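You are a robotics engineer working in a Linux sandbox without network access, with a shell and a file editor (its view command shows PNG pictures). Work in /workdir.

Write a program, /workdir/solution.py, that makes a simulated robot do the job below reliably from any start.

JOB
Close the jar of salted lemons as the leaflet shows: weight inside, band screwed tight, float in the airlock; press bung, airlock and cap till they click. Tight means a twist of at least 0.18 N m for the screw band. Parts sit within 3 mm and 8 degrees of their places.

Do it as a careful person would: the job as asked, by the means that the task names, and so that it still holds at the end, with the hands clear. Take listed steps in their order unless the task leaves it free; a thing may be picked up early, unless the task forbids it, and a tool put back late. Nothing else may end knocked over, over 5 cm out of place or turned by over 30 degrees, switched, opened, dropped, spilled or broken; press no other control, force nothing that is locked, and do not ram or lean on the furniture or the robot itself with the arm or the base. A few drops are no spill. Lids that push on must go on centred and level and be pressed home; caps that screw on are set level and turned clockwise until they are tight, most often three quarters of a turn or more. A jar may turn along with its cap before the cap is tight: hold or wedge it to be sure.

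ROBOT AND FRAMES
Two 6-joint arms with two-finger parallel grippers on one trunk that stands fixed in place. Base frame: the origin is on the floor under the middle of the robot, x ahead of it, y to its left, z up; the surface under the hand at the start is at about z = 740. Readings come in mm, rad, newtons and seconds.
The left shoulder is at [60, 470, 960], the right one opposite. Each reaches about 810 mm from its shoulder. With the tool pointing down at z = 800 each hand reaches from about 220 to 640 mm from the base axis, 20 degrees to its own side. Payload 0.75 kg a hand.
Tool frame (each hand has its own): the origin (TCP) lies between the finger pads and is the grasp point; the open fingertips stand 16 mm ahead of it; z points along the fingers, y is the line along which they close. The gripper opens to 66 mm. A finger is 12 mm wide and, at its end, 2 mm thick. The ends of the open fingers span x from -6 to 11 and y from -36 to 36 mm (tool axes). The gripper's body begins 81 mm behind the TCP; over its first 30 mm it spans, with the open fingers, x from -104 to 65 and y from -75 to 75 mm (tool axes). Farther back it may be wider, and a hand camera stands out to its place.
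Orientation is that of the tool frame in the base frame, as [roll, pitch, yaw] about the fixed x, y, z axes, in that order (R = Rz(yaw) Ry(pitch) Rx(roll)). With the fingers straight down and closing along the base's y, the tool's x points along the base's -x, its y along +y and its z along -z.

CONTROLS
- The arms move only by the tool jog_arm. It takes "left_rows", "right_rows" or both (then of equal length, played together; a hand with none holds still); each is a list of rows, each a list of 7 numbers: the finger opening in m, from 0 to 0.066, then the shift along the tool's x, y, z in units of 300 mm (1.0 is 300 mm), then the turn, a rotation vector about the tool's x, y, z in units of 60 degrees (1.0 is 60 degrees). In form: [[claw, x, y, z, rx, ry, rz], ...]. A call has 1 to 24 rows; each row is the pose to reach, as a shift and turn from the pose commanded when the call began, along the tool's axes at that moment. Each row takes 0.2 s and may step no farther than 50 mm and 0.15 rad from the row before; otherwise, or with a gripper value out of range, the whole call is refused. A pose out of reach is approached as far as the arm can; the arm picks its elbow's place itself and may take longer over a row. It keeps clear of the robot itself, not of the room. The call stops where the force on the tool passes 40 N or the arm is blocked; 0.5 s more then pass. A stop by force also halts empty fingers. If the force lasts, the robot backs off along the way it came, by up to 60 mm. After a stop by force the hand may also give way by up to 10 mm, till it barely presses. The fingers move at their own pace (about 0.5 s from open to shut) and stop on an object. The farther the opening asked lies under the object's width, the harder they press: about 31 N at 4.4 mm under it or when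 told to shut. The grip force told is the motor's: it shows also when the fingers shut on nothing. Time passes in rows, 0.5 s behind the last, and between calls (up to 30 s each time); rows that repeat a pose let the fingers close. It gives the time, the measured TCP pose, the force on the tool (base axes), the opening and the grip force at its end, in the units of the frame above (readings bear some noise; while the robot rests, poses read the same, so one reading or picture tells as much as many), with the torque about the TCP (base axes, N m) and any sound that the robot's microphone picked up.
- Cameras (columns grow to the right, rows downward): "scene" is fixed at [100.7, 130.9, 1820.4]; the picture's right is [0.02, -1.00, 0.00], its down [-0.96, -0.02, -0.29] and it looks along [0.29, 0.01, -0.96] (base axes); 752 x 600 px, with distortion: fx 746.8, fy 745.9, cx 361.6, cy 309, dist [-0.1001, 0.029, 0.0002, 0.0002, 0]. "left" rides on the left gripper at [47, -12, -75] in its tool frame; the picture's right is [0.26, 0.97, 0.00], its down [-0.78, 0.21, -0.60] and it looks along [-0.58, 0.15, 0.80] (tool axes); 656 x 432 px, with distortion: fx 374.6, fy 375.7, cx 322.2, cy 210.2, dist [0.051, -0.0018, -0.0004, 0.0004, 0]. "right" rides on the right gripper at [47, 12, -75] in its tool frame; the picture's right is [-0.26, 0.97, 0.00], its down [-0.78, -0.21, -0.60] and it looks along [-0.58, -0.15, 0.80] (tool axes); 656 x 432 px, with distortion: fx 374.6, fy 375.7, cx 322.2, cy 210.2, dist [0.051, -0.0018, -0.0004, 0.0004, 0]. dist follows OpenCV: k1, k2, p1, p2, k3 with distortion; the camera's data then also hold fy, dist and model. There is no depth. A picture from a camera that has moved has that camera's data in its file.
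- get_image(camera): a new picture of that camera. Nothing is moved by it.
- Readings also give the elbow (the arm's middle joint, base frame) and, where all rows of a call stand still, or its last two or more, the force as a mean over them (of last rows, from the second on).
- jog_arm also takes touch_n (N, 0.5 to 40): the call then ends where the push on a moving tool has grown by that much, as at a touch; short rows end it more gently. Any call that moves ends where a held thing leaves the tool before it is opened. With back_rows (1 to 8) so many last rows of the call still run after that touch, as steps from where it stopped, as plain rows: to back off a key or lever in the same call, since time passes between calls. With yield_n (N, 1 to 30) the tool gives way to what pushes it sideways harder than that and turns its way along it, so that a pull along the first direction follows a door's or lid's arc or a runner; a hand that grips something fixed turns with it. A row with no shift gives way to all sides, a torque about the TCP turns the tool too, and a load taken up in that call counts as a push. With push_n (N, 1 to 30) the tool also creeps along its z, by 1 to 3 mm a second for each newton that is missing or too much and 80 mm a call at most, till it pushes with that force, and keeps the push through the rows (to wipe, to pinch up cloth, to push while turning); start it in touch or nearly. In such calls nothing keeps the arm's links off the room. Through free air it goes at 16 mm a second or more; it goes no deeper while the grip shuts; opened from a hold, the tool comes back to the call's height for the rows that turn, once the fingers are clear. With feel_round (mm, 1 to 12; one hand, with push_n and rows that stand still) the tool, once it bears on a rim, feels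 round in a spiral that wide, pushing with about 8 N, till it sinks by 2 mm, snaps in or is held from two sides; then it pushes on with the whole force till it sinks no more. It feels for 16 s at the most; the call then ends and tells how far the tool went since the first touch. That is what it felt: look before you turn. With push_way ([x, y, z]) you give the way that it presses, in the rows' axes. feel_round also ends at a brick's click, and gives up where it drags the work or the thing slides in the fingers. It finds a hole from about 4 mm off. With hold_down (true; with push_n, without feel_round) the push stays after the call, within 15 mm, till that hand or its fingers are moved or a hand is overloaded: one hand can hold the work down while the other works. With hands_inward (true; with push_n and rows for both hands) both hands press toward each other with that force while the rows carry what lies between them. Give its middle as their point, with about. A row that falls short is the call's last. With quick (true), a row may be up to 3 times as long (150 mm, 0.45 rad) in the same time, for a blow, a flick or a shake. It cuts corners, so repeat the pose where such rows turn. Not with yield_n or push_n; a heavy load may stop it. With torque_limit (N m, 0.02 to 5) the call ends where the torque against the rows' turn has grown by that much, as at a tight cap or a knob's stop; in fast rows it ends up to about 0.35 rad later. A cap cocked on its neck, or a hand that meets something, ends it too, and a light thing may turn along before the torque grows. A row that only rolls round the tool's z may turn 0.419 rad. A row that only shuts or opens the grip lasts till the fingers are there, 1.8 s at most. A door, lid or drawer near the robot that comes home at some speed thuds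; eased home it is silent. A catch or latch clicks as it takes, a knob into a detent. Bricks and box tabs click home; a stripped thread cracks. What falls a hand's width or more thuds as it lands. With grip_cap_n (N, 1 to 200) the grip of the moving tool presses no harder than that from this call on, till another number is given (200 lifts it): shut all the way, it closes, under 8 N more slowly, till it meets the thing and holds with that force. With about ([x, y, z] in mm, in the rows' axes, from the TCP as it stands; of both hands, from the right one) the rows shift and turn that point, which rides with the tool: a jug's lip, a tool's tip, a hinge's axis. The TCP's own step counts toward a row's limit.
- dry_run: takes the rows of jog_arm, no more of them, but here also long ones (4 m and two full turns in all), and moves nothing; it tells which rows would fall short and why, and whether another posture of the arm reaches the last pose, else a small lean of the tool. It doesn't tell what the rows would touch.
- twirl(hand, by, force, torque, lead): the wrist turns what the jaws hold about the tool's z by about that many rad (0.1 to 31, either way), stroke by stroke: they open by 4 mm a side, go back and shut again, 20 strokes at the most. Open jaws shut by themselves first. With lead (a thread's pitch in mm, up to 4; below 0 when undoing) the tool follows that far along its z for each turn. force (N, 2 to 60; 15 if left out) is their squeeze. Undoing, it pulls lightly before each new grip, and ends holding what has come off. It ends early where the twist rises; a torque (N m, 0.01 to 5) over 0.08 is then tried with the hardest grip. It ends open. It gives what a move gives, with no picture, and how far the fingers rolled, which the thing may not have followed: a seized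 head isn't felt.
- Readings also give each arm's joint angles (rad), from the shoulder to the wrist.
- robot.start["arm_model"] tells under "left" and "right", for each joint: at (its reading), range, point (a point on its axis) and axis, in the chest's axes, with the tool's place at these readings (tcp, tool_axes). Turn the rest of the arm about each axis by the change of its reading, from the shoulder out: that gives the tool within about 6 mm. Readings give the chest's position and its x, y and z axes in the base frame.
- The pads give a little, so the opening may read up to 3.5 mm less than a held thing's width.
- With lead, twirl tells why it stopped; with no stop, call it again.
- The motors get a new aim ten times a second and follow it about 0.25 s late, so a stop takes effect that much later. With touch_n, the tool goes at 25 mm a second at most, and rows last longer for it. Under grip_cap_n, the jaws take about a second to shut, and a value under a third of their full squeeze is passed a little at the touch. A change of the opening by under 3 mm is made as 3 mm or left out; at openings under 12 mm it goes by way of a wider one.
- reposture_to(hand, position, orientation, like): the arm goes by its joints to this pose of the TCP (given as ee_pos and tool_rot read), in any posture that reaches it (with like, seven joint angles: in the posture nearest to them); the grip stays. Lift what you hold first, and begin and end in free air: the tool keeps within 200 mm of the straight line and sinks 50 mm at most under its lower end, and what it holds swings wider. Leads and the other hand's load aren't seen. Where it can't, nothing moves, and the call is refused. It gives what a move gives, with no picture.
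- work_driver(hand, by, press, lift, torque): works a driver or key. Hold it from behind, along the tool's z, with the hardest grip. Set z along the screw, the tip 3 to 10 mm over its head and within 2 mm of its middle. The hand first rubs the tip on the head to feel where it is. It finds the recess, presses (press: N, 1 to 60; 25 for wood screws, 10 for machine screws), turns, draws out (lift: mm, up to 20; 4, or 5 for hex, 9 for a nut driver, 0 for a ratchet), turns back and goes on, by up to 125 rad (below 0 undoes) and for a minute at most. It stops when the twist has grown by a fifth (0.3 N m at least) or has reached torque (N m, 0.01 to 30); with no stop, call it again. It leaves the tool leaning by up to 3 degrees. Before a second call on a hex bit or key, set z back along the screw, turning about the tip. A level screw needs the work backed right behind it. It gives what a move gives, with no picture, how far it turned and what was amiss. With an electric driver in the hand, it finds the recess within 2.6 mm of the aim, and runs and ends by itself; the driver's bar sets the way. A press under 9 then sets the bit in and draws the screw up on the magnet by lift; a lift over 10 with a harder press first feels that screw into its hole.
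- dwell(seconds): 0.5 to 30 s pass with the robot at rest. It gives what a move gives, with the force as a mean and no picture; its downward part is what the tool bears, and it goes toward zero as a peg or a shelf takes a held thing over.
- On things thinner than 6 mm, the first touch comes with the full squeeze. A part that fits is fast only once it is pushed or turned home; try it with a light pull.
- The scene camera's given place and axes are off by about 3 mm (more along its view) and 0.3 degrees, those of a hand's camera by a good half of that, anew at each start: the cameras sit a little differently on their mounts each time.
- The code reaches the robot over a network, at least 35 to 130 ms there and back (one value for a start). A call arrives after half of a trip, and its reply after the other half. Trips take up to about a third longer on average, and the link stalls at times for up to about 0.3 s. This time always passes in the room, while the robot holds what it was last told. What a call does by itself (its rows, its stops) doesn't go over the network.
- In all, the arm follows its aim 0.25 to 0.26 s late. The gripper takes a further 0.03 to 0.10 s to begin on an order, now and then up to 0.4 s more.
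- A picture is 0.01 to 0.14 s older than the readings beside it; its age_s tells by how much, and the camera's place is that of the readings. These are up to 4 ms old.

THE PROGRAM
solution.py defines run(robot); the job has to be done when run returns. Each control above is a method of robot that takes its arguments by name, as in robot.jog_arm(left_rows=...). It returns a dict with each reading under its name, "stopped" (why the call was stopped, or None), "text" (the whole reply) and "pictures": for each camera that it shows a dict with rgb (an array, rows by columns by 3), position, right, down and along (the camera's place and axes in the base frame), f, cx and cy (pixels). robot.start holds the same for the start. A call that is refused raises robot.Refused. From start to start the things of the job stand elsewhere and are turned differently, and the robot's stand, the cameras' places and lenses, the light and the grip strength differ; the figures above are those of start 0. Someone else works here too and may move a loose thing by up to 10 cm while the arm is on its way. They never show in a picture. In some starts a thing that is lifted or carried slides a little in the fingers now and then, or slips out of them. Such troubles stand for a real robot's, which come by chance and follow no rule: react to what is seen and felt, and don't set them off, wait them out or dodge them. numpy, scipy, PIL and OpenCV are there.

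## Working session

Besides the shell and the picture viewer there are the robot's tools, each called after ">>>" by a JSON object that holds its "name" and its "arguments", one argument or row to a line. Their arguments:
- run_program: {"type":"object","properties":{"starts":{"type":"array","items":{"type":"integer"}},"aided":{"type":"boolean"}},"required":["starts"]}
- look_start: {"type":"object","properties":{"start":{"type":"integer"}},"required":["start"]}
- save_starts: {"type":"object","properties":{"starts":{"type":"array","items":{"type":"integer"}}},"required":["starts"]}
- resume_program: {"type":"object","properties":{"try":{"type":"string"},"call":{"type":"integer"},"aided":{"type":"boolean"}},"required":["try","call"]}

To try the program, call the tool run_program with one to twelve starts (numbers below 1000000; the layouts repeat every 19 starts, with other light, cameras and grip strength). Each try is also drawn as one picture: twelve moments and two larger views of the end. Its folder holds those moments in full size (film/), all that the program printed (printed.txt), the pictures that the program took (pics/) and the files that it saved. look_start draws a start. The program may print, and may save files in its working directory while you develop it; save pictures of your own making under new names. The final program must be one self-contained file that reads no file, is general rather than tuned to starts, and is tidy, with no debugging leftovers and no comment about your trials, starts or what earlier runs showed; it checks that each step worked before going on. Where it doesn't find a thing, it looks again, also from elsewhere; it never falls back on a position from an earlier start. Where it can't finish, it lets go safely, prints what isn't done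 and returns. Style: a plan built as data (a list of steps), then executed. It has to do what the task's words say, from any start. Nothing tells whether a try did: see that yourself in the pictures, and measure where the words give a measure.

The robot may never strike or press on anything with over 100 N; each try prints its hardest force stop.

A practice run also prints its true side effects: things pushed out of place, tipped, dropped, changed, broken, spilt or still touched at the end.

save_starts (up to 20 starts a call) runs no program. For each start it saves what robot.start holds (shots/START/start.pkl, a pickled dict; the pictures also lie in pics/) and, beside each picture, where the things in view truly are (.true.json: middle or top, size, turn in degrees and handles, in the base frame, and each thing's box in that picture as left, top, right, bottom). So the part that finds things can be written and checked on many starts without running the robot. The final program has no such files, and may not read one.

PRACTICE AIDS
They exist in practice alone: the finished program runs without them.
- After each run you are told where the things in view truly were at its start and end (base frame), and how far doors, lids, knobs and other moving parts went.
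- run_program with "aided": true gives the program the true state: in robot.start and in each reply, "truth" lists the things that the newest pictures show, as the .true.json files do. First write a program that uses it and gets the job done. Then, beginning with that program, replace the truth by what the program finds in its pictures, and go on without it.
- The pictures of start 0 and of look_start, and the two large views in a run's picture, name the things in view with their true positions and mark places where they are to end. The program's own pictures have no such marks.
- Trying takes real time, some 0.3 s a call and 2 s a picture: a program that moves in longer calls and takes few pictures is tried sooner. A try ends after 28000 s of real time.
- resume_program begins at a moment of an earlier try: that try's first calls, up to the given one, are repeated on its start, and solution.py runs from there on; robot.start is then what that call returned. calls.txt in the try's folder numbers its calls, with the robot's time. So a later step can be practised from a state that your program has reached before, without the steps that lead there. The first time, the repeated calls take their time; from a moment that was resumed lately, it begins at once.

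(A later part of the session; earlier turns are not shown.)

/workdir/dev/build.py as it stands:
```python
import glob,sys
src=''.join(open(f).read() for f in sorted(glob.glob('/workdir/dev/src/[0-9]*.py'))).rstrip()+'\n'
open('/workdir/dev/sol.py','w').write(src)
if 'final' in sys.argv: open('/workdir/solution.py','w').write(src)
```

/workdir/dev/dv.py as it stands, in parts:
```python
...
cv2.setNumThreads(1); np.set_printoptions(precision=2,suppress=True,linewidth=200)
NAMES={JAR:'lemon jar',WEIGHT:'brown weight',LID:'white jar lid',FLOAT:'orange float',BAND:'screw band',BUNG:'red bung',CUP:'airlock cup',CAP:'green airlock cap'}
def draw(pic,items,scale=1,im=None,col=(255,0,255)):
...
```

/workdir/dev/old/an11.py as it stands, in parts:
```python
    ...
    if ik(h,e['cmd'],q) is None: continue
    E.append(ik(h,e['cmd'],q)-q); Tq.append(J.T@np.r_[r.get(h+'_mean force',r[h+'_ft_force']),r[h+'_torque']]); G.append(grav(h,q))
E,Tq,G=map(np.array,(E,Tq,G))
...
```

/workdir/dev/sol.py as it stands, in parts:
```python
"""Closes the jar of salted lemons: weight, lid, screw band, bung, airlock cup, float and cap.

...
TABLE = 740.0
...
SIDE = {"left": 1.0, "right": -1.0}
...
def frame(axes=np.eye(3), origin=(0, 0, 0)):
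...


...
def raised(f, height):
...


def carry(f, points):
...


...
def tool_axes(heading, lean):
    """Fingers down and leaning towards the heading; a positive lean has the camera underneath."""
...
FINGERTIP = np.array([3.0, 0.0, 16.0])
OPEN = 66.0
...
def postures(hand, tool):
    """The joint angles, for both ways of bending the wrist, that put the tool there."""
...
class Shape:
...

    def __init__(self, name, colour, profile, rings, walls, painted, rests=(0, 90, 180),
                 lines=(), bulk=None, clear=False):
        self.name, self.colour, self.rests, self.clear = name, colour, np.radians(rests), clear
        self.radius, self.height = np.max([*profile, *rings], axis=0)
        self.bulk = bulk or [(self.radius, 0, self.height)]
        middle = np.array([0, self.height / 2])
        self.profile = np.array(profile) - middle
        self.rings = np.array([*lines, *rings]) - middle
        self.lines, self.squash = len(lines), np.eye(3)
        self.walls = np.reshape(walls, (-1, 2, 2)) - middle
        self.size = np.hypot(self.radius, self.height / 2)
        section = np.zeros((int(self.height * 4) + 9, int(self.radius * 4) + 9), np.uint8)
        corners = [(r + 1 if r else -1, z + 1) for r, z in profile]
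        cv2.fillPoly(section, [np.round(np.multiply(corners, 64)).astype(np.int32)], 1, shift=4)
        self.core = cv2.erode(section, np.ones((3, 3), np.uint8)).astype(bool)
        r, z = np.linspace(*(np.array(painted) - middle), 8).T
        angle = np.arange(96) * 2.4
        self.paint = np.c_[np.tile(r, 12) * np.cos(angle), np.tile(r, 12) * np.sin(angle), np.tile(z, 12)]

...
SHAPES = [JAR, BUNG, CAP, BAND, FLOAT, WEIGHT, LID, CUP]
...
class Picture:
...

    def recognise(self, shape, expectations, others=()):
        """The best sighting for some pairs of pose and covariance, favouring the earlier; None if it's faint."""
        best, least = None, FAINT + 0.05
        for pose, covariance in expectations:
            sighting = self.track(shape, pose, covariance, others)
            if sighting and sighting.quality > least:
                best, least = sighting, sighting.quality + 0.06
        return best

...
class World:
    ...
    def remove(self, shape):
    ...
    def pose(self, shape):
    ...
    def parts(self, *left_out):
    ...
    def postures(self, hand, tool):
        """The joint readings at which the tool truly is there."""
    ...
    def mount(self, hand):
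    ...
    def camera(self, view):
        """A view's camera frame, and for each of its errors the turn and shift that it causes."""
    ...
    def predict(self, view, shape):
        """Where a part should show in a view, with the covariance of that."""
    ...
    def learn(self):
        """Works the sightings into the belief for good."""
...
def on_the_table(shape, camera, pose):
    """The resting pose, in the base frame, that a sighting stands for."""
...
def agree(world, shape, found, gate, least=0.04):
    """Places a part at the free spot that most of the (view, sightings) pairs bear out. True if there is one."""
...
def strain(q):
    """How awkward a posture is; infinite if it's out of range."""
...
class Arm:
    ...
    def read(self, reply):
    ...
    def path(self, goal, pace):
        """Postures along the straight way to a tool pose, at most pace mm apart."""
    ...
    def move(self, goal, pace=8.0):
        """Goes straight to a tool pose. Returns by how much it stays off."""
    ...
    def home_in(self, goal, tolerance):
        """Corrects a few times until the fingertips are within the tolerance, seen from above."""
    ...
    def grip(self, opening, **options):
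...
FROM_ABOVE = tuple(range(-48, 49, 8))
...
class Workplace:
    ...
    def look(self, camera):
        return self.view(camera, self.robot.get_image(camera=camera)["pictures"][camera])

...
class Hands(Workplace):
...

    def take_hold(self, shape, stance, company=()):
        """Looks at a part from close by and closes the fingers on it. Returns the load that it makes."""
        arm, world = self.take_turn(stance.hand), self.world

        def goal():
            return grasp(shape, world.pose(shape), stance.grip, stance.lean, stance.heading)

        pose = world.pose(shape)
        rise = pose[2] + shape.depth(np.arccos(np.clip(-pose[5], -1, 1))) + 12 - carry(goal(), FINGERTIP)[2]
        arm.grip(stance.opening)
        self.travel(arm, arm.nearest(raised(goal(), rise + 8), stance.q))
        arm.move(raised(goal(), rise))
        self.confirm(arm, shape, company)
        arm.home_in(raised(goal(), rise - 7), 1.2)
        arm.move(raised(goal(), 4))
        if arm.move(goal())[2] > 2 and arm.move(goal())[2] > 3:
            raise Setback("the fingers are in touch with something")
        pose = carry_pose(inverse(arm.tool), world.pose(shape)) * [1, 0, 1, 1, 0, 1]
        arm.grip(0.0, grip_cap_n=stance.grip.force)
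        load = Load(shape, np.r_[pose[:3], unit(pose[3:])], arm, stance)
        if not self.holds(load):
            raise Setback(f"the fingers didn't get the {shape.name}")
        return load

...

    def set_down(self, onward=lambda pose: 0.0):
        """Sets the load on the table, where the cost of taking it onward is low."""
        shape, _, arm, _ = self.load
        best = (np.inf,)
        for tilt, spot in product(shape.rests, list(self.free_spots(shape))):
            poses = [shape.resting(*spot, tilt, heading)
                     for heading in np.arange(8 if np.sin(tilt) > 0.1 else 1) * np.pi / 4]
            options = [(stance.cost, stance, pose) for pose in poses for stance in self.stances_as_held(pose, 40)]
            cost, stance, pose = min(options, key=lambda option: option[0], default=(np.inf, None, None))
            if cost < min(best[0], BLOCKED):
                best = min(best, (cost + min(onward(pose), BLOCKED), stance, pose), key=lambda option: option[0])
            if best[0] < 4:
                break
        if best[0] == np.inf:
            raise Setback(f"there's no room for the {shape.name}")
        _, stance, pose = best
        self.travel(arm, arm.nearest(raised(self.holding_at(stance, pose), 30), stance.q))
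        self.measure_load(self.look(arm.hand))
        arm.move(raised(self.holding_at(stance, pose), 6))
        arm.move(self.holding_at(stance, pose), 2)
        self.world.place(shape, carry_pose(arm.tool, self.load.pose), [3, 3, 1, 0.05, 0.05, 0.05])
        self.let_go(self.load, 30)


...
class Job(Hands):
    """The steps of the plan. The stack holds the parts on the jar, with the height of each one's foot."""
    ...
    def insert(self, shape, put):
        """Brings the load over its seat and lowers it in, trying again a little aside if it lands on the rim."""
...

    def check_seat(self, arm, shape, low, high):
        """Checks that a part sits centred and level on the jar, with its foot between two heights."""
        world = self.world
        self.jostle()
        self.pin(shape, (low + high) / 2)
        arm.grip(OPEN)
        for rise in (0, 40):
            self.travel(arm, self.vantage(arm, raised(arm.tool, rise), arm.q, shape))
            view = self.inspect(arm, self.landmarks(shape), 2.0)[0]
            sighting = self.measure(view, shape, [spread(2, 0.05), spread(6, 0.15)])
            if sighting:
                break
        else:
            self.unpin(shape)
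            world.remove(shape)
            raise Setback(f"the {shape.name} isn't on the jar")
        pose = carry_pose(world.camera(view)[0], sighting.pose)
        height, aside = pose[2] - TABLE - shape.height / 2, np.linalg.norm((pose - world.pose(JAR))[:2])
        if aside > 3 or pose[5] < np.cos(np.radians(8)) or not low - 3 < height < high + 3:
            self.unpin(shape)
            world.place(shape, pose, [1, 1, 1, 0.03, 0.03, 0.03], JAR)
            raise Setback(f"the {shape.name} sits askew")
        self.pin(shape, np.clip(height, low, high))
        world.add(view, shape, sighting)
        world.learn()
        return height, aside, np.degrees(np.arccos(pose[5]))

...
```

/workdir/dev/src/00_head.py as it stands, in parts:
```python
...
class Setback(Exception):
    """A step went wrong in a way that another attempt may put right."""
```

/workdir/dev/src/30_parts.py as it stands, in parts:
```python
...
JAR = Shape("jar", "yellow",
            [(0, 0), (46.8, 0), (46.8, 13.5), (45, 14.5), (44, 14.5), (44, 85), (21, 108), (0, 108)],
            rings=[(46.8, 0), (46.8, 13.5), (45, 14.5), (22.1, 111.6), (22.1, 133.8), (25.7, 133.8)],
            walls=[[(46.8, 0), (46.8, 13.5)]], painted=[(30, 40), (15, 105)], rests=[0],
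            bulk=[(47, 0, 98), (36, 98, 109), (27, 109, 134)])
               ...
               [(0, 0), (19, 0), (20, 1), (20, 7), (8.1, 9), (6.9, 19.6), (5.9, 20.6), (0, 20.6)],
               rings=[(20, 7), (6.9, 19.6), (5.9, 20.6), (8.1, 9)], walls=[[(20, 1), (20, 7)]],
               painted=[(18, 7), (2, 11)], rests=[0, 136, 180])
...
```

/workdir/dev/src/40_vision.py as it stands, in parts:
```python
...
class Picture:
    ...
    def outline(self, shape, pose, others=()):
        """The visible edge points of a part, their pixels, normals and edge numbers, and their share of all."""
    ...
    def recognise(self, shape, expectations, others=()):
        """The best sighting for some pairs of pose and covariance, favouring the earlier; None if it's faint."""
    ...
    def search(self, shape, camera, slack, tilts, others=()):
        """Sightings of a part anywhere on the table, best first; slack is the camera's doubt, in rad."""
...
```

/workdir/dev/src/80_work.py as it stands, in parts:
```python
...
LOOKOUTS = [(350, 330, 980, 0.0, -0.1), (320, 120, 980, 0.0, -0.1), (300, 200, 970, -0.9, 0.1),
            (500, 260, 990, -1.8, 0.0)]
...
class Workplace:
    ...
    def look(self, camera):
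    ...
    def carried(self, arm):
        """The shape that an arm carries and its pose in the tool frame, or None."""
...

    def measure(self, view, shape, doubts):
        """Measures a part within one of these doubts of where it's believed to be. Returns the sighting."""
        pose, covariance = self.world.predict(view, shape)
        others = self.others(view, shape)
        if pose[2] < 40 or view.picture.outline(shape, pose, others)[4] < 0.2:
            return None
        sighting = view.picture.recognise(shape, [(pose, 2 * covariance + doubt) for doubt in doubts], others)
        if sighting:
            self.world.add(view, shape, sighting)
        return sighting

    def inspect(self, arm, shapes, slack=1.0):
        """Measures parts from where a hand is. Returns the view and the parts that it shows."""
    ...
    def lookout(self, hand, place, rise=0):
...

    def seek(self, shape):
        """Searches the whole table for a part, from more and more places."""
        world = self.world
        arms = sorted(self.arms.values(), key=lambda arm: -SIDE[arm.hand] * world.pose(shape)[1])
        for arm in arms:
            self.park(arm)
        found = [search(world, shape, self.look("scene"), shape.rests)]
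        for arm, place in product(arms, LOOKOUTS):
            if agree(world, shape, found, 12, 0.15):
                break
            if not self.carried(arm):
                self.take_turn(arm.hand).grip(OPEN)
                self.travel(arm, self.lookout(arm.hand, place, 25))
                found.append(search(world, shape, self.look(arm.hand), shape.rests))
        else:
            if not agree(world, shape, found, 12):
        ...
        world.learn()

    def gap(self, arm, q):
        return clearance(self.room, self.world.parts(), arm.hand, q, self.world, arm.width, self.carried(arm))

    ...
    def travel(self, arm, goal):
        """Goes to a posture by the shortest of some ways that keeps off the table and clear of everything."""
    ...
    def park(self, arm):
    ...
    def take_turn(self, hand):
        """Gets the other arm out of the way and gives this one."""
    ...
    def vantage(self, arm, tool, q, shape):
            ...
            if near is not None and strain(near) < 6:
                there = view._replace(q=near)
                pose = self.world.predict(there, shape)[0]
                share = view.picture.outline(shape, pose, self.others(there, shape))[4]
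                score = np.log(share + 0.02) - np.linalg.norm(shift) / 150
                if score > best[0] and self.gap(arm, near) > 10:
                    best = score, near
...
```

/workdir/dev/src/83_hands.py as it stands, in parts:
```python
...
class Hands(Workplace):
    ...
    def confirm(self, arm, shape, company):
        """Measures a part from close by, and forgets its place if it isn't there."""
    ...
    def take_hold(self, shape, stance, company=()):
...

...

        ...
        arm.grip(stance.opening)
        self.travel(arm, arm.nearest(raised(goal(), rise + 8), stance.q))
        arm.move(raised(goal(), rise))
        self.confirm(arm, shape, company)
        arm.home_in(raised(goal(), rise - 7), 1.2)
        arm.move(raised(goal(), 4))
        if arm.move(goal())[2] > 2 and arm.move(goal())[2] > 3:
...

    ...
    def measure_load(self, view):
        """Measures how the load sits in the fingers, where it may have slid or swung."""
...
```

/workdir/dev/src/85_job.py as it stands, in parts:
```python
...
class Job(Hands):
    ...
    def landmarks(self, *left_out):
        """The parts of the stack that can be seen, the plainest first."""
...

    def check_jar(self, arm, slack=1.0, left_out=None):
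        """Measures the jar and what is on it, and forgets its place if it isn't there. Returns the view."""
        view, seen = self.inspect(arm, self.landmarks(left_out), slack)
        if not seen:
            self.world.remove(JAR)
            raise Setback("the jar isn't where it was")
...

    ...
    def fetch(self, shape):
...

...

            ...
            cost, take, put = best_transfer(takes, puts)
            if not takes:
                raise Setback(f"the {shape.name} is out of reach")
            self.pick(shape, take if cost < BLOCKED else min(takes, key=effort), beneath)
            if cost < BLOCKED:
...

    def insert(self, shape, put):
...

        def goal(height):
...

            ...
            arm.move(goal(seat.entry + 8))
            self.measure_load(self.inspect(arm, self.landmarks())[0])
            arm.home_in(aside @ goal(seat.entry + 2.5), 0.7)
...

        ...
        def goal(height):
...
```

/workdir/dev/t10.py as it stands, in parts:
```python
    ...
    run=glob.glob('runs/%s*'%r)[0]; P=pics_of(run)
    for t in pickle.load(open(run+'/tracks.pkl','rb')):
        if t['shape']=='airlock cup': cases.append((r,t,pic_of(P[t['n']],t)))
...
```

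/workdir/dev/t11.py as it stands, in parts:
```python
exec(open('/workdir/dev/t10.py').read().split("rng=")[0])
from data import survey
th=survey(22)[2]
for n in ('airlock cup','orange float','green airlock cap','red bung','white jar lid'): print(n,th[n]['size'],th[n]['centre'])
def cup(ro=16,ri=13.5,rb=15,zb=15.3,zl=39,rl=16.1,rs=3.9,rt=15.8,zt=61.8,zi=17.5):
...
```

```bash
cd /workdir && cat > dev/harness.py <<'E'
"""dev only: traces a Job, saves its state for resuming, draws overlays"""
import sys, os, pickle, time, glob, traceback, builtins; sys.path.insert(0,'/workdir/dev')
import sol; from sol import *
np.set_printoptions(precision=1,suppress=True,linewidth=200)
NAMES={'jar':'lemon jar','weight':'brown weight','lid':'white jar lid','float':'orange float','band':'screw band','bung':'red bung','airlock cup':'airlock cup','cap':'green airlock cap'}
class G: n=0; truth={}; job=None; tiles=[]; tracks=[]; log=[]; f=None; brief=[]
def log(*a):
    if G.f is None: G.f=open('trace.txt','w')
    print('#%d'%G.n,*a,file=G.f,flush=True)
def both(*a): log('!!',*a); print('#%d'%G.n,*a)
class Proxy:
    def __init__(s,r): s.r=r; s.start=r.start; s.Refused=r.Refused; s.note(r.start)
    def note(s,r):
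        for t in r.get('truth') or []:
            old=G.truth.get(t['name']); G.truth[t['name']]=t
            held=G.job and G.job.load and NAMES[G.job.load.shape.name]
            if old and 'centre' in t and t['name']!=held:
                d=np.subtract(t['centre'],old['centre'])
                if np.abs(d).max()>3: log('TRUE-MOVE',t['name'],old['centre'],'->',t['centre'])
    def __getattr__(s,k):
        f=getattr(s.r,k)
        def g(**kw):
            G.n+=1
            try: r=f(**kw)
            except s.r.Refused as e: log(k,'REFUSED',e); raise
            s.note(r); G.last=r
            extra=[l for l in r.get('text','').split('\n') if l and not l.startswith(('time_s','left_','right_','chest','truth','left joints','right joints','stopped in','stops so far')) and k!='get_image']
            if r.get('stopped') or extra: log('EVENT',k,(r.get('stopped') or '').replace('; the commanded pose is now the measured one',''),[e[:160] for e in extra])
            return r
        return g
def wrap_(cls,name,after=None,before=None):
    f=getattr(cls,name)
    def g(*a,**k):
        if before: before(*a,**k)
        r=f(*a,**k)
        if after: after(r,*a,**k)
        return r
    setattr(cls,name,staticmethod(g) if isinstance(cls.__dict__.get(name),staticmethod) else g)
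def on_rec(r,pic,shape,exps,others=()):
    if not G.job or G.job.room is None: return
    exp,cov=exps[0]
    G.tracks.append(dict(n=G.n,shape=shape.name,exp=exp,cov=cov,exps=exps,squash=shape.squash,others=[(a.name,b) for a,b in others],mount=pic.mount,opening=pic.opening,r=r and tuple(r)))
    R=pic.mount[:3,:3] if pic.mount is not None else np.eye(3)
    if r: log('  see %s q%.2f sh%.2f d'%(shape.name,r.quality,r.shown),R@(r.pose-exp)[:3],'tilt',np.degrees(R@(r.pose-exp)[3:]),'rng %d'%np.linalg.norm(r.pose[:3]))
    else: log('  see %s NONE'%shape.name)
wrap_(Picture,'recognise',on_rec)
wrap_(Arm,'move',lambda r,arm,goal,*a,**k: log('    move z%.1f off'%(carry(goal,FINGERTIP)[2]-TABLE),r,'F',np.array(arm.reply[arm.hand+'_ft_force'])))
wrap_(Arm,'press',lambda r,arm,goal,f,pt: log('    press %d dz %.1f'%(f,(arm.tool-goal)[2,3]),'F',np.array(arm.reply[arm.hand+'_ft_force'])))
wrap_(Arm,'grip',lambda r,arm,w,**k: w<1 and log('  grip width %.1f'%arm.width))
wrap_(Workplace,'travel',lambda r,job,arm,q: log('  travel %s gap %.0f'%(arm.hand,r),q))
wrap_(Arm,'read',lambda r,arm,rep: G.log.append(dict(n=G.n,hand=arm.hand,aim=getattr(arm,'aim',None),q=arm.q,F=rep[arm.hand+'_ft_force'],M=rep[arm.hand+'_torque'],w=arm.width,stopped=rep.get('stopped'),held=G.job and G.job.load and G.job.load[0].name)))
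def show(st): return st and '%s c%.1f w%d lean %d head %d open %d q%s'%(st.hand,st.cost,st.grip.width,round(np.degrees(st.lean)),round(np.degrees(st.heading)),st.opening,st.q)
def cmp_truth(job):
    log('  est-truth',*['%s%s'%(sh.name[-4:],p[:3]-G.truth[NAMES[sh.name]]['centre']) for sh,p in job.world.parts() if NAMES[sh.name] in G.truth])
wrap_(Job,'__init__',lambda r,job,robot: setattr(G,'job',job))
wrap_(Workplace,'survey',lambda r,job: (cmp_truth(job),log('SURVEY',len(job.room.blocks),'blocks; missing',[s.name for s in SHAPES if s not in job.world.placed])))
wrap_(Workplace,'seek',lambda r,job,sh: log('FOUND',sh.name,job.world.pose(sh),G.truth.get(NAMES[sh.name],{}).get('centre')),lambda job,sh: log('SEEK',sh.name))
wrap_(Hands,'take_hold',None,lambda job,sh,st,*a: log(' take',sh.name,show(st)))
wrap_(Hands,'set_down',lambda r,job,*a: log('SET-DOWN done'),lambda job,*a: log('SET-DOWN',job.load.shape.name))
wrap_(Job,'insert',None,lambda job,sh,st: log(' put',sh.name,show(st)))
wrap_(Job,'twist',lambda r,job,arm,p: log(' twist %.2f total %.2f'%(r,job.turned+r),'M',np.array(arm.reply[arm.hand+'_torque'])*100))
def on_seat(r,job,arm,sh,lo,hi):
    log('SEAT %s height %.1f aside %.1f tilt %.1f'%(sh.name,*r),G.truth.get(NAMES[sh.name],{}).get('centre'))
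wrap_(Job,'check_seat',on_seat)
for act in ('place','press','screw'):
    wrap_(Job,act,lambda r,job,sh: cmp_truth(job),lambda job,sh,act=act: (save(job),log('STEP',act,sh.name)))
sol.print=both
class Pk(pickle.Pickler):
    def persistent_id(s,o):
        if isinstance(o,Shape): return ('shape',o.name)
        if isinstance(o,Proxy): return ('robot',)
        if isinstance(o,Picture): return ('none',)
        if o is FROM_ABOVE: return ('above',)
def save(job,**extra):
    Pk(open('state_%d.pkl'%G.n,'wb')).dump((job,extra,G.truth))
def load(path,robot):
    class U(pickle.Unpickler):
        def persistent_load(s,p): return robot if p[0]=='robot' else None if p[0]=='none' else FROM_ABOVE if p[0]=='above' else next(a for a in SHAPES if a.name==p[1])
    job,extra,G.truth=U(open(path,'rb')).load(); G.n=int(path.split('_')[-1][:-4]); G.job=job; return job,extra
def finish():
    pickle.dump(G.tracks,open('tracks.pkl','wb')); pickle.dump(G.log,open('log.pkl','wb'))
def traced(robot,state=None):
    robot=Proxy(robot)
    try:
        if state:
            job,_=load(state,robot); job.survey=lambda: None; del job.survey
            Job.survey=lambda s: None; sol.Job=lambda r: job
        sol.run(robot)
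    except Exception: both(traceback.format_exc()[-700:])
    finally: finish(); log('END cpu %.0f'%time.process_time())
E
cat > solution.py <<'E'
import sys; sys.path.insert(0,'/workdir/dev')
from harness import traced
def run(robot): traced(robot)
E
cat > dev/tr.sh <<'E'
#!/bin/bash
# summary of traces: tr.sh RUNPREFIX
for d in /workdir/runs/$1*; do echo "== $(basename $d)"; grep -E '!!|SEAT|SEEK|FOUND|SET-DOWN |TRUE-MOVE|EVENT|END' $d/trace.txt | grep -v "TRUE-MOVE.*, [89][0-9][0-9].0\]$" | cut -c1-170; done
E
chmod +x dev/tr.sh
```

```text
(no output)
```

>>> {"name": "run_program", "arguments": {
  "starts": [22],
  "aided": true
}}

```text
start 22: the program ran to its end; ended at 45 s after 29 calls; force stops 0; side effects: none; picture: runs/026_start22/film.png
truly, at the start (base frame, mm): lemon jar middle [368.0, 1.0, 807.0], turned 124.0 degrees; brown weight middle [421.0, 395.0, 751.0], turned 25.0 degrees; white jar lid middle [484.0, 59.0, 750.0], turned 43.0 degrees; orange float middle [344.0, 103.0, 756.0], turned -117.0 degrees; screw band middle [600.0, -219.0, 749.0], turned 96.0 degrees; red bung middle [351.0, 321.0, 750.0], turned -52.0 degrees; airlock cup middle [334.0, 207.0, 756.0], turned 1.0 degrees; green airlock cap middle [297.0, -128.0, 746.0], turned 76.0 degrees; airlock drainer middle [480.0, 280.0, 754.0], turned -90.0 degrees; leaflet middle [651.0, 68.0, 873.0], turned -91.0 degrees; salt mill middle [690.0, 370.0, 830.0], turned -90.0 degrees
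truly, at the end (base frame, mm): lemon jar middle [368.0, 1.0, 807.0], turned 124.0 degrees; brown weight middle [501.0, 394.0, 751.0], turned 27.0 degrees; white jar lid middle [484.0, 59.0, 750.0], turned 43.0 degrees; orange float middle [344.0, 103.0, 756.0], turned -117.0 degrees; screw band middle [600.0, -219.0, 749.0], turned 96.0 degrees; red bung middle [351.0, 321.0, 750.0], turned -52.0 degrees; airlock cup middle [334.0, 207.0, 756.0], turned 1.0 degrees; green airlock cap middle [297.0, -128.0, 746.0], turned 76.0 degrees; airlock drainer middle [480.0, 280.0, 754.0], turned -90.0 degrees; green pizza box lid flap middle [280.0, -695.0, 741.0], turned to 0.0 degrees (shut 90.0, open 0.0); pot of basil middle [645.0, -500.0, 865.0], turned -70.0 degrees
truly, parts that move: green pizza box lid flap turns from 90 (shut) to 0 (open) degrees: 0 at the start, 0 to 0 on the way, 0 at the end
#26 place the weight: the weight isn't where it was
#29 place the weight: the weight is out of reach
#29 place the weight: the weight is out of reach
#29 place the weight: the weight is out of reach
#29 place the weight: the weight is out of reach
#29 place the weight: the weight is out of reach
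#29 place the weight: the weight is out of reach
#29 place the weight: the weight is out of reach
#29 Giving up: the weight is out of reach
#29 Not done: place the weight
#29 Not done: place the lid
#29 Not done: place the band
#29 Not done: screw the band
#29 Not done: place the bung
#29 Not done: press the bung
#29 Not done: place the airlock cup
#29 Not done: press the airlock cup
#29 Not done: place the float
#29 Not done: place the cap
#29 Not done: press the cap
```

```bash
cd /workdir && head -30 runs/026_start22/trace.txt | cut -c1-220; grep -n "jog\|repos" runs/026_start22/calls.txt | tail -8; ls runs/026_start22/pics | grep png
```

```text
#21   est-truth jar[3.1 0.4 0. ] bung[ 2.1  0.6 -0.3] cap[ 3.7 -0.9  0.5] band[ 3.4 -0.6 -0.3] loat[3.1 0.2 0. ] ight[ 2.7  1.2 -0.7] lid[ 3.3  0.  -0.4]  cup[ 2.2  0.3 -0.4]
#21 SURVEY 4 blocks; missing []
#21 STEP place weight
#21  take weight left c0.0 w14 lean 8 head 350 open 30 q[0.2 0.4 2.1 0.  0.5 0.1]
#24 TRUE-MOVE brown weight [421.0, 395.0, 751.0] -> [475.0, 394.0, 751.0]
#24   travel left gap 25 [0.2 0.3 2.1 0.  0.6 0.1]
#25 TRUE-MOVE brown weight [475.0, 394.0, 751.0] -> [501.0, 394.0, 751.0]
#25     move z32.6 off [-0.4 -0.4 -0.1] F [ 1.5 -0.3  5.2]
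#26   see weight NONE
#26 !! place the weight: the weight isn't where it was
#27     move z102.5 off [ 0.1  0.6 -1.3] F [-0.2 -0.8 -8.5]
#27 STEP place weight
#27 SEEK weight
#28   travel left gap 71 [ 0.1 -0.5  2.1  0.   1.5 -0.1]
#29 FOUND weight [494.  406.7 750.3   0.   -0.   -1. ] [501.0, 394.0, 751.0]
#29 !! place the weight: the weight is out of reach
#29 STEP place weight
#29 !! place the weight: the weight is out of reach
#29 STEP place weight
#29 !! place the weight: the weight is out of reach
#29 STEP place weight
#29 !! place the weight: the weight is out of reach
#29 STEP place weight
#29 !! place the weight: the weight is out of reach
#29 STEP place weight
#29 !! place the weight: the weight is out of reach
#29 STEP place weight
#29 !! place the weight: the weight is out of reach
#29 !! Giving up: the weight is out of reach
#29 !! Not done: place the weight
19:19 17.3 s reposture_to
21:21 19.2 s reposture_to
22:22 35.8 s jog_arm
23:23 37.5 s reposture_to
24:24 38.4 s reposture_to
25:25 39.6 s jog_arm
27:27 42.7 s jog_arm
28:28 44.5 s reposture_to
000_left.png
000_right.png
000_scene.png
003_scene.png
005_left.png
007_left.png
009_left.png
012_left.png
015_right.png
017_right.png
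020_right.png
022_right.png
029_left.png
033_scene.png
```

```bash
cd /workdir && python - <<'E'
p='dev/src/80_work.py'; s=open(p).read()
a=s.index("    def seek("); b=s.index("    def gap(")
s=s[:a]+'''    def search_from(self, arm, q, shape):
        self.take_turn(arm.hand).grip(OPEN)
        self.travel(arm, q)
        return search(self.world, shape, self.look(arm.hand), shape.rests)

    def outlooks(self, spot):
        """Two arms and postures from which a hand's camera has a spot in full view, from different sides."""
        options = []
        for arm, heading, lean in product(self.arms.values(), np.arange(8) * np.pi / 4, (-0.6, -0.3, 0, 0.3, 0.6)):
            axes = tool_axes(heading, lean)
            for q in self.world.postures(arm.hand, frame(axes, spot - axes @ [-30, 0, 110])):
                if strain(q) < 4 and self.gap(arm, q) > 20:
                    options.append((strain(q) + lean ** 2, heading, arm, q))
        options.sort(key=lambda option: option[0])
        others = [option for option in options if np.cos(option[1] - options[0][1]) < 0.5]
        return [option[2:] for option in options[:1] + others[:1]]

    def seek(self, shape):
        """Searches the table for a part from more and more places, and goes close to what looks like it."""
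        world = self.world
        arms = sorted(self.arms.values(), key=lambda arm: -SIDE[arm.hand] * world.pose(shape)[1])
        places = [(arm, self.lookout(arm.hand, place, 25)) for arm, place in product(arms, LOOKOUTS)
                  if not self.carried(arm)]
        for arm in arms:
            self.park(arm)
        found = [search(world, shape, self.look("scene"), shape.rests)]
        while True:
            if agree(world, shape, found, 12, 0.04 if places else 0.01):
                if shape is JAR:
                    break
                spot = world.pose(shape)[:3].copy()
                world.remove(shape)
                if agree(world, shape, [self.search_from(*outlook, shape) for outlook in self.outlooks(spot)], 12):
                    break
                found = [(view, [s for s in sightings if np.linalg.norm(
                    on_the_table(shape, world.camera(view)[0], s.pose)[:3] - spot) > 25]) for view, sightings in found]
            elif places:
                found.append(self.search_from(*places.pop(0), shape))
            else:
                raise Setback(f"the {shape.name} isn't to be seen")
        world.learn()

'''+s[b:]
s=s.replace('''    def measure(self, view, shape, doubts):
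        """Measures a part within one of these doubts of where it's believed to be. Returns the sighting."""
        pose, covariance = self.world.predict(view, shape)
        others = self.others(view, shape)
        if pose[2] < 40 or view.picture.outline(shape, pose, others)[4] < 0.2:
            return None
        sighting = view.picture.recognise(shape, [(pose, 2 * covariance + doubt) for doubt in doubts], others)
''','''    def in_sight(self, view, shape):
        """The share of a part's outline that should show in a view."""
        pose = self.world.predict(view, shape)[0]
        return view.picture.outline(shape, pose, self.others(view, shape))[4] if pose[2] > 40 else 0.0

    def measure(self, view, shape, doubts):
        """Measures a part within one of these doubts of where it's believed to be. Returns the sighting."""
        if self.in_sight(view, shape) < 0.2:
            return None
        pose, covariance = self.world.predict(view, shape)
        sighting = view.picture.recognise(shape, [(pose, 2 * covariance + doubt) for doubt in doubts],
                                          self.others(view, shape))
''')
s=s.replace('''                there = view._replace(q=near)
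                pose = self.world.predict(there, shape)[0]
                share = view.picture.outline(shape, pose, self.others(there, shape))[4]
                score = np.log(share + 0.02) - np.linalg.norm(shift) / 150
''','''                score = np.log(self.in_sight(view._replace(q=near), shape) + 0.02) - np.linalg.norm(shift) / 150
''')
open(p,'w').write(s)

p='dev/src/83_hands.py'; s=open(p).read()
s=s.replace('''        arm.move(raised(goal(), rise))
        self.confirm(arm, shape, company)
        arm.home_in(raised(goal(), rise - 7), 1.2)
''','''        for height in (rise, rise - 4):
            arm.move(raised(goal(), height))
            self.confirm(arm, shape, company)
        arm.home_in(raised(goal(), rise - 7), 1.2)
''')
s=s.replace("rise + 8), stance.q))","rise + 10), stance.q))")
open(p,'w').write(s)

p='dev/src/85_job.py'; s=open(p).read()
s=s.replace('''    def check_jar(self, arm, slack=1.0, left_out=None):
        """Measures the jar and what is on it, and forgets its place if it isn't there. Returns the view."""
        view, seen = self.inspect(arm, self.landmarks(left_out), slack)
        if not seen:
''','''    def check_jar(self, arm, slack):
        """Measures the jar and what is on it, and forgets its place if it isn't there. Returns the view."""
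        view, seen = self.inspect(arm, self.landmarks(), slack)
        if not seen and max(self.in_sight(view, shape) for shape in self.landmarks()) > 0.3:
''')
s=s.replace("            self.measure_load(self.inspect(arm, self.landmarks())[0])","            self.measure_load(self.check_jar(arm, 1.0))")
s=s.replace('''            if not takes:
                raise''','''            if not takes:
                self.world.remove(shape)
                raise''')
open(p,'w').write(s)

p='dev/src/30_parts.py'; s=open(p).read()
s=s.replace("rings=[(20, 7), (6.9, 19.6), (5.9, 20.6), (8.1, 9)]","rings=[(20, 7), (6.9, 19.6), (5.9, 20.6), (8.1, 9)]")
open(p,'w').write(s)
E
python dev/build.py
```

```text
(no output)
```

>>> {"name": "run_program", "arguments": {
  "starts": [22],
  "aided": true
}}

```text
start 22: the program ran to its end; ended at 458 s after 339 calls; force stops 0; side effects: none; picture: runs/027_start22/film.png
truly, at the start (base frame, mm): lemon jar middle [368.0, 1.0, 807.0], turned 124.0 degrees; brown weight middle [421.0, 395.0, 751.0], turned 25.0 degrees; white jar lid middle [484.0, 59.0, 750.0], turned 43.0 degrees; orange float middle [344.0, 103.0, 756.0], turned -117.0 degrees; screw band middle [600.0, -219.0, 749.0], turned 96.0 degrees; red bung middle [351.0, 321.0, 750.0], turned -52.0 degrees; airlock cup middle [334.0, 207.0, 756.0], turned 1.0 degrees; green airlock cap middle [297.0, -128.0, 746.0], turned 76.0 degrees; airlock drainer middle [480.0, 280.0, 754.0], turned -90.0 degrees; leaflet middle [651.0, 68.0, 873.0], turned -91.0 degrees; salt mill middle [690.0, 370.0, 830.0], turned -90.0 degrees
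truly, at the end (base frame, mm): lemon jar middle [370.0, -4.0, 807.0], turned 120.0 degrees; orange float middle [344.0, 103.0, 756.0], turned -117.0 degrees; screw band middle [370.0, -4.0, 872.0], turned -76.0 degrees; red bung middle [369.0, -4.0, 890.0], turned -60.0 degrees; airlock cup middle [334.0, 207.0, 756.0], turned 1.0 degrees; green airlock cap middle [297.0, -128.0, 746.0], turned 76.0 degrees; airlock drainer middle [480.0, 280.0, 754.0], turned -90.0 degrees; green pizza box lid flap middle [280.0, -695.0, 741.0], turned to 0.0 degrees (shut 90.0, open 0.0)
truly, parts that move: green pizza box lid flap turns from 90 (shut) to 0 (open) degrees: 0 at the start, 0 to 0 on the way, 0 at the end
#70 place the lid: the jar isn't where it was
#82 place the lid: the jar isn't where it was
#302 place the airlock cup: the airlock cup lies the other way round
#307 place the airlock cup: the airlock cup lies the other way round
#312 place the airlock cup: the airlock cup lies the other way round
#317 place the airlock cup: the airlock cup lies the other way round
#322 place the airlock cup: the airlock cup lies the other way round
#327 place the airlock cup: the airlock cup lies the other way round
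#332 place the airlock cup: the airlock cup lies the other way round
#337 place the airlock cup: the airlock cup lies the other way round
#337 Giving up: the airlock cup lies the other way round
#339 Not done: place the airlock cup
#339 Not done: press the airlock cup
#339 Not done: place the float
#339 Not done: place the cap
#339 Not done: press the cap
```

```bash
cd /workdir && grep -v "    move" runs/027_start22/trace.txt | cut -c1-150 | sed -n '3,175p' | grep -v "est-truth" | head -150; grep -E "^#30[0-9]" runs/027_start22/trace.txt | cut -c1-150
```

```text
#21 STEP place weight
#21  take weight left c0.0 w14 lean 8 head 350 open 30 q[0.2 0.4 2.1 0.  0.5 0.1]
#24   travel left gap 25 [0.2 0.3 2.1 0.  0.6 0.1]
#26   see weight q0.58 sh0.98 d [ 0.1  0.1 -1. ] tilt [-0.2 -0.   0. ] rng 121
#28   see weight q0.57 sh0.96 d [ 0.4 -0.3 -0.3] tilt [-0.2  0.1  0. ] rng 118
#32   grip width 12.5
#34   see weight q0.57 sh0.73 d [ 0.5  0.3 -0.4] tilt [-0.3  0.   0. ] rng 103
#34  put weight left c0.0 w14 lean 8 head 300 open 30 q[ 1.   0.7  1.1  0.   1.2 -0. ]
#37   travel left gap 26 [1.1 0.8 0.8 0.  1.4 0.1]
#38   see jar q0.46 sh0.60 d [-0.9  0.5  0.6] tilt [ 0.1  0.3 -0. ] rng 204
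#38   see weight q0.55 sh0.72 d [-0.2 -0.1 -0.2] tilt [ 1.9  0.4 -0.2] rng 103
#41   see jar q0.55 sh0.39 d [-0.2 -0.4  0.3] tilt [-0.2  0.2  0. ] rng 181
#41   see weight q0.52 sh0.71 d [-0.  -0.1 -0. ] tilt [ 0.1  0.1 -0. ] rng 103
#51   travel left gap 30 [ 1.   0.7  0.9  0.   1.4 -0. ]
#52   see jar q0.52 sh0.71 d [0.1 0.1 0.2] tilt [-0.1  0.   0. ] rng 183
#52   see weight q0.57 sh1.00 d [-1.4 -0.7 -1.1] tilt [ 0.9  0.1 -0.1] rng 137
#52 SEAT weight height 105.7 aside 1.4 tilt 0.9 [368.0, 0.0, 855.0]
#52 STEP place lid
#52  take lid left c0.2 w25 lean 16 head 290 open 41 q[ 0.7  0.9  1.1  0.2  0.9 -0.5]
#56   travel left gap 22 [ 0.7  0.9  1.1  0.2  0.9 -0.5]
#58   see lid q0.62 sh0.91 d [-0.3 -0.5  0.4] tilt [ 0.5 -0.  -0.1] rng 119
#60   see lid q0.63 sh0.99 d [-0.1  0.1 -0.1] tilt [ 0.3 -0.  -0.1] rng 117
#64   grip width 23.6
#66   see lid q0.63 sh0.79 d [-0.2  0.3 -0.1] tilt [ 0.4 -0.  -0.1] rng 104
#66  put lid left c0.0 w25 lean 16 head 300 open 41 q[ 1.   0.6  1.2  0.   1.  -0. ]
#69   travel left gap 25 [1.1 0.6 1.1 0.  1.2 0.1]
#70   see jar NONE
#70 !! place the lid: the jar isn't where it was
#71 SEEK jar
#72   travel left gap 191 [ 0.1 -0.5  2.1  0.   1.5 -0.1]
#74   travel right gap 64 [ 0.4 -0.1  1.8  0.1  1.5  0.4]
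#76   travel right gap 58 [0.9 0.3 1.4 0.2 1.6 0.9]
#78   travel right gap 119 [ 0.8 -0.1  1.9  0.1  1.3 -0.1]
#79 FOUND jar [369.7  -1.4 807.    0.    0.    1. ] [368.0, 1.0, 807.0]
#79 STEP place lid
#79  put lid left c0.0 w25 lean 16 head 300 open 41 q[ 1.   0.6  1.2  0.   1.  -0. ]
#80   travel right gap 72 [ 0.1 -0.5  2.1  0.1  1.5 -0.2]
#81   travel left gap 25 [1.1 0.6 1.1 0.  1.2 0.1]
#82   see jar NONE
#82 !! place the lid: the jar isn't where it was
#83 SEEK jar
#84   travel left gap 193 [ 0.1 -0.5  2.1  0.   1.5 -0.1]
#86   travel right gap 64 [ 0.4 -0.1  1.8  0.1  1.5  0.4]
#88   travel right gap 57 [0.9 0.3 1.4 0.2 1.6 0.9]
#90   travel right gap 119 [ 0.8 -0.1  1.9  0.1  1.3 -0.1]
#91 FOUND jar [370.4  -1.5 807.1   0.    0.    1. ] [368.0, 1.0, 807.0]
#91 STEP place lid
#91  put lid left c0.0 w25 lean 16 head 300 open 41 q[ 1.   0.6  1.2  0.   1.  -0. ]
#92   travel right gap 71 [ 0.1 -0.5  2.1  0.1  1.5 -0.2]
#93   travel left gap 25 [1.1 0.6 1.1 0.  1.2 0.1]
#94   see jar q0.29 sh0.49 d [ 1.5  2.8 -0.4] tilt [-0.1 -0.2  0. ] rng 202
#94   see lid q0.62 sh0.79 d [ 0.4 -0.  -0.5] tilt [-0.2 -0.   0. ] rng 104
#97   see jar NONE
#97   see lid q0.66 sh0.79 d [ 0.2 -0.1 -0.2] tilt [-0.   0.1  0. ] rng 103
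#110   travel left gap 28 [ 1.   0.6  1.2  0.   1.1 -0. ]
#111   see lid q0.65 sh0.78 d [-0.3  1.2  0. ] tilt [ 0.5 -0.  -0.1] rng 129
#111 SEAT lid height 129.1 aside 1.3 tilt 0.5 [369.0, 2.0, 879.0]
#111 STEP place band
#111  take band right c0.1 w58 lean 16 head 30 open 66 q[ 0.4  0.9  1.1  0.1  0.8 -0.1]
#112   travel left gap 25 [ 0.1 -0.5  2.1  0.   1.5 -0.1]
#115   travel right gap 21 [ 0.4  0.9  1.1  0.1  0.9 -0.1]
#117   see band q0.59 sh0.85 d [0.9 0.5 1.3] tilt [ 0.1  0.2 -0. ] rng 118
#119   see band q0.59 sh0.92 d [ 0.1  0.1 -0. ] tilt [-0.   0.1  0. ] rng 114
#123   grip width 57.8
#125   see band q0.64 sh0.99 d [-0.2  0.4 -0.5] tilt [-0.2  0.1  0.1] rng 97
#125  put band right c0.0 w58 lean 16 head 50 open 66 q[1.  0.6 1.3 0.1 1.  0.1]
#127   travel right gap 19 [1.1 0.3 1.6 0.  1.  0.2]
#128   see jar q0.51 sh0.40 d [-1.7  0.2 -0.2] tilt [-0.8 -0.3  0.2] rng 256
#128   see lid q0.65 sh0.36 d [-0.3 -0.3  0.4] tilt [ 0.1  0.7 -0. ] rng 205
#128   see band q0.58 sh0.99 d [-0.   0.   0.1] tilt [-0.3 -0.1  0.1] rng 97
#131   see lid q0.58 sh0.57 d [ 0.1  0.5 -0.9] tilt [-0.2  0.   0.1] rng 107
#131   see band q0.53 sh0.99 d [ 0.1  0.1 -0.1] tilt [-0.1 -0.2  0. ] rng 97
#135   see lid q0.62 sh0.65 d [-0.1 -0.1  0.4] tilt [-0.2 -0.   0.1] rng 107
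#135   see band q0.54 sh0.99 d [-0.  -0.1  0. ] tilt [-0.1  0.1  0. ] rng 97
#141   see lid q0.53 sh0.67 d [ 1.3 -0.3 -0.1] tilt [-0.1 -0.1  0. ] rng 105
#141   see band q0.36 sh0.99 d [ 0.6  0.  -0.1] tilt [-1.9  0.1  0.6] rng 97
#146   see lid q0.51 sh0.61 d [ 0.1 -0.2 -0. ] tilt [-0.  0.  0.] rng 106
#146   see band q0.34 sh0.99 d [-0.  0. -0.] tilt [-0.8 -0.1  0.3] rng 97
#156   travel right gap 37 [1.  0.5 1.3 0.  1.  0.1]
#157   see lid q0.76 sh0.50 d [ 0.1  1.1 -0.9] tilt [ 0.2 -0.  -0.1] rng 117
#157   see band q0.57 sh0.79 d [-0.3 -0.2  1.6] tilt [-0.2 -0.   0.1] rng 119
#157 SEAT band height 128.1 aside 0.9 tilt 0.2 [368.0, 1.0, 878.0]
#157 STEP screw band
#157  take band right c0.6 w58 lean 8 head 170 open 66 q[ 0.9  0.9  0.7  0.2  1.6 -2. ]
#159   travel right gap 25 [ 0.9  0.9  0.5  0.2  1.8 -2. ]
#161   see lid q0.77 sh0.48 d [ 1.3 -0.1 -0.6] tilt [ 0.6  0.5 -0.1] rng 114
#161   see band q0.63 sh0.86 d [ 0.2 -0.1  0.4] tilt [-0.1 -0.5  0. ] rng 116
#163   see lid q0.75 sh0.44 d [ 0.  -0.1 -0.3] tilt [ 0.4  0.5 -0.1] rng 112
#163   see band q0.63 sh0.90 d [-0.1 -0.1  0.2] tilt [-0.2 -0.3  0. ] rng 113
#169   grip width 57.4
#172  twist 4.00 total 4.00 M [ 41. -55.   8.]
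#175  take band right c0.6 w58 lean 8 head 170 open 66 q[ 0.9  0.9  0.7  0.2  1.6 -2. ]
#178   travel right gap 25 [ 0.9  0.9  0.5  0.2  1.8 -2. ]
#180   see lid q0.78 sh0.38 d [-0.   0.2 -0.1] tilt [ 0.1  0.3 -0. ] rng 118
#180   see band q0.62 sh0.87 d [ 0.2 -0.2  0.1] tilt [-0.2 -0.4  0. ] rng 122
#182   see lid q0.78 sh0.40 d [ 0.1 -0.1  0.2] tilt [ 0.1  0.4 -0. ] rng 113
#182   see band q0.62 sh0.92 d [ 0.  -0.1  0.1] tilt [ 0.  -0.2 -0. ] rng 117
#188   grip width 57.4
#191  twist 3.99 total 7.99 M [ 28. -48.  10.]
#194  take band right c0.6 w58 lean 8 head 170 open 66 q[ 0.9  0.9  0.7  0.2  1.6 -2. ]
#197   travel right gap 20 [ 0.9  0.9  0.6  0.2  1.7 -2. ]
#199   see lid q0.73 sh0.41 d [-0.   0.1  0.2] tilt [-0.   0.3  0. ] rng 109
#199   see band q0.61 sh0.91 d [ 0.1 -0.2 -0.7] tilt [-0.2 -0.3  0. ] rng 115
#201   see lid q0.72 sh0.41 d [-0.1  0.   0.2] tilt [-0.2  0.3  0. ] rng 107
#201   see band q0.61 sh0.93 d [ 0.   0.  -0.3] tilt [-0.  -0.2  0. ] rng 113
#205   grip width 57.8
#207 EVENT jog_arm stopped in row 18 (right hand): the torque grew by the amount asked []
#207  twist 1.65 total 9.64 M [  6. -73. -20.]
#210  take band right c0.6 w58 lean 8 head 170 open 66 q[ 0.9  0.9  0.7  0.2  1.6 -2. ]
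#212   travel right gap 25 [ 0.9  0.9  0.6  0.2  1.7 -2. ]
#214   see lid q0.71 sh0.40 d [ 1.2  2.3 -0.1] tilt [-0.2  0.3  0. ] rng 110
#214   see band q0.62 sh0.89 d [ 0.2 -0.1 -0.5] tilt [-0.2 -0.2  0. ] rng 117
#216   see lid q0.71 sh0.41 d [-0.1 -0.1 -0.1] tilt [-0.2  0.2  0. ] rng 107
#216   see band q0.63 sh0.91 d [-0.  -0.1 -0.2] tilt [-0.1 -0.2  0. ] rng 113
#225   grip width 57.8
#227 EVENT jog_arm stopped in row 3 (right hand): the torque grew by the amount asked []
#227  twist 0.15 total 9.79 M [ 47. -37. -26.]
#231   travel right gap 37 [ 0.9  0.8  0.7  0.2  1.6 -1.9]
#232   see lid q0.71 sh0.38 d [ 1.6  2.  -0.1] tilt [ 0.3  0.2 -0. ] rng 119
#232   see band q0.59 sh0.83 d [ 0.3 -0.1 -0.3] tilt [ 1.  -0.8 -0.1] rng 125
#232 SEAT band height 122.7 aside 0.4 tilt 1.3 [370.0, -4.0, 872.0]
#232 STEP place bung
#232  take bung left c0.0 w23 lean 8 head 310 open 39 q[ 0.4  0.3  2.3  0.2  0.4 -0.5]
#233   travel right gap 25 [ 0.1 -0.5  2.1  0.1  1.6 -0.2]
#236   travel left gap 25 [ 0.4  0.2  2.3  0.1  0.5 -0.5]
#238   see bung q0.79 sh1.00 d [-0.9 -1.5  0.3] tilt [ 0.5 -0.1 -0.1] rng 122
#240   see bung q0.80 sh1.00 d [-0. -0.  0.] tilt [ 0.3  0.  -0. ] rng 118
#245   grip width 18.2
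#247   see bung q0.71 sh0.73 d [-0.3  0.4  0.8] tilt [ 0.9  1.4 -0.1] rng 106
#247  put bung left c0.2 w23 lean 8 head 300 open 39 q[ 1.   0.7  1.   0.   1.3 -0. ]
#250   travel left gap 25 [ 1.   0.7  0.8 -0.   1.5 -0. ]
#251   see band q0.64 sh0.58 d [ 0.3 -0.2 -1.7] tilt [ 1.  -0.1 -0.1] rng 150
#251   see lid q0.65 sh0.29 d [ 0.1 -0.1 -0.1] tilt [ 0.1  0.1 -0. ] rng 143
#251   see bung q0.77 sh0.74 d [-0.1  0.   0.2] tilt [-0.  -0.3 -0. ] rng 107
#254   see band q0.63 sh0.64 d [-0.3 -0.4  0.1] tilt [-0.6  0.1  0.1] rng 136
#254   see bung q0.74 sh0.79 d [ 0.7 -0.2 -1.3] tilt [-0.8 -1.   0.1] rng 105
#258   see band q0.63 sh0.58 d [0.1 0.1 0.2] tilt [ 0.6 -0.3 -0.1] rng 137
#258   see lid q0.55 sh0.21 d [-0.  -0.1  0.1] tilt [-0.   0.1  0. ] rng 130
#258   see bung q0.77 sh0.80 d [-0.  -0.   0.1] tilt [ 0.1  0.2 -0. ] rng 105
#267     press 8 dz 0.1 F [-6.1  8.5  3.1]
#268     press 12 dz -0.2 F [ 3.3 -5.5 11. ]
#273   travel left gap 30 [ 1.   0.7  0.9  0.   1.4 -0. ]
#274   see band q0.64 sh0.75 d [-0.3 -0.1 -0.1] tilt [-0.2 -0.3  0. ] rng 147
#274   see bung q0.82 sh1.00 d [-0.5  0.1  0.7] tilt [ 0.6 -0.1 -0.1] rng 131
#274 SEAT bung height 140.1 aside 0.7 tilt 0.6 [369.0, -4.0, 891.0]
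#274 STEP press bung
#275   travel left gap 29 [ 0.1 -0.5  2.1  0.   1.5 -0.1]
#276   travel right gap 50 [ 1.   0.6  1.   0.1  1.4 -0. ]
#277   see band q0.60 sh0.95 d [-0.2  0.6 -0.5] tilt [-0.3 -0.1  0. ] rng 185
#277   see bung q0.76 sh1.00 d [-0.8  0.1  0.1] tilt [ 1.1  0.5 -0.2] rng 170
#300   see airlock cup q0.37 sh0.97 d [-1.7  0.1  1. ] tilt [-0.1  0.  -0.2] rng 129
#300   see airlock cup q0.40 sh0.90 d [-1.4  0.3  1.6] tilt [ 0.3 -0.   0.7] rng 120
#301     move z40.0 off [-0.   0.7 -0.3] F [ 11.2 -10.1  -6.3]
#302   see airlock cup q0.38 sh0.98 d [ 0.1 -0.1  0.1] tilt [-0.  -0.1 -0. ] rng 127
#302   see airlock cup q0.41 sh0.91 d [0.4 0.  0.7] tilt [0.2 0.  0.5] rng 118
#302 !! place the airlock cup: the airlock cup lies the other way round
#303     move z110.1 off [-0.  -0.2 -1. ] F [ 0.1 -0.3 -7.7]
#303 STEP place airlock cup
#303  take airlock cup left c0.1 w32 lean -80 head 180 open 48 q[ 0.8  0.4  2.1 -0.3  0.5  1.2]
#305   travel left gap 28 [ 0.8  0.3  2.1 -0.3  0.6  1.1]
#306     move z43.8 off [ 0.3  0.3 -0.4] F [ 1.4 -1.4  5.9]
#307   see airlock cup q0.33 sh0.95 d [-0.8 -0.   0.1] tilt [-0.  -0.2 -0.2] rng 131
#307   see airlock cup q0.44 sh0.88 d [-0.5  0.   0.7] tilt [-0.1 -0.  -0.3] rng 124
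#307 !! place the airlock cup: the airlock cup lies the other way round
#308     move z113.7 off [ 1.7  0.6 -1.4] F [ 1.  -0.4 -8.8]
#308 STEP place airlock cup
#308  take airlock cup left c0.3 w32 lean -60 head 190 open 48 q[ 0.7  0.8  1.5  0.2  1.4 -2.5]
```

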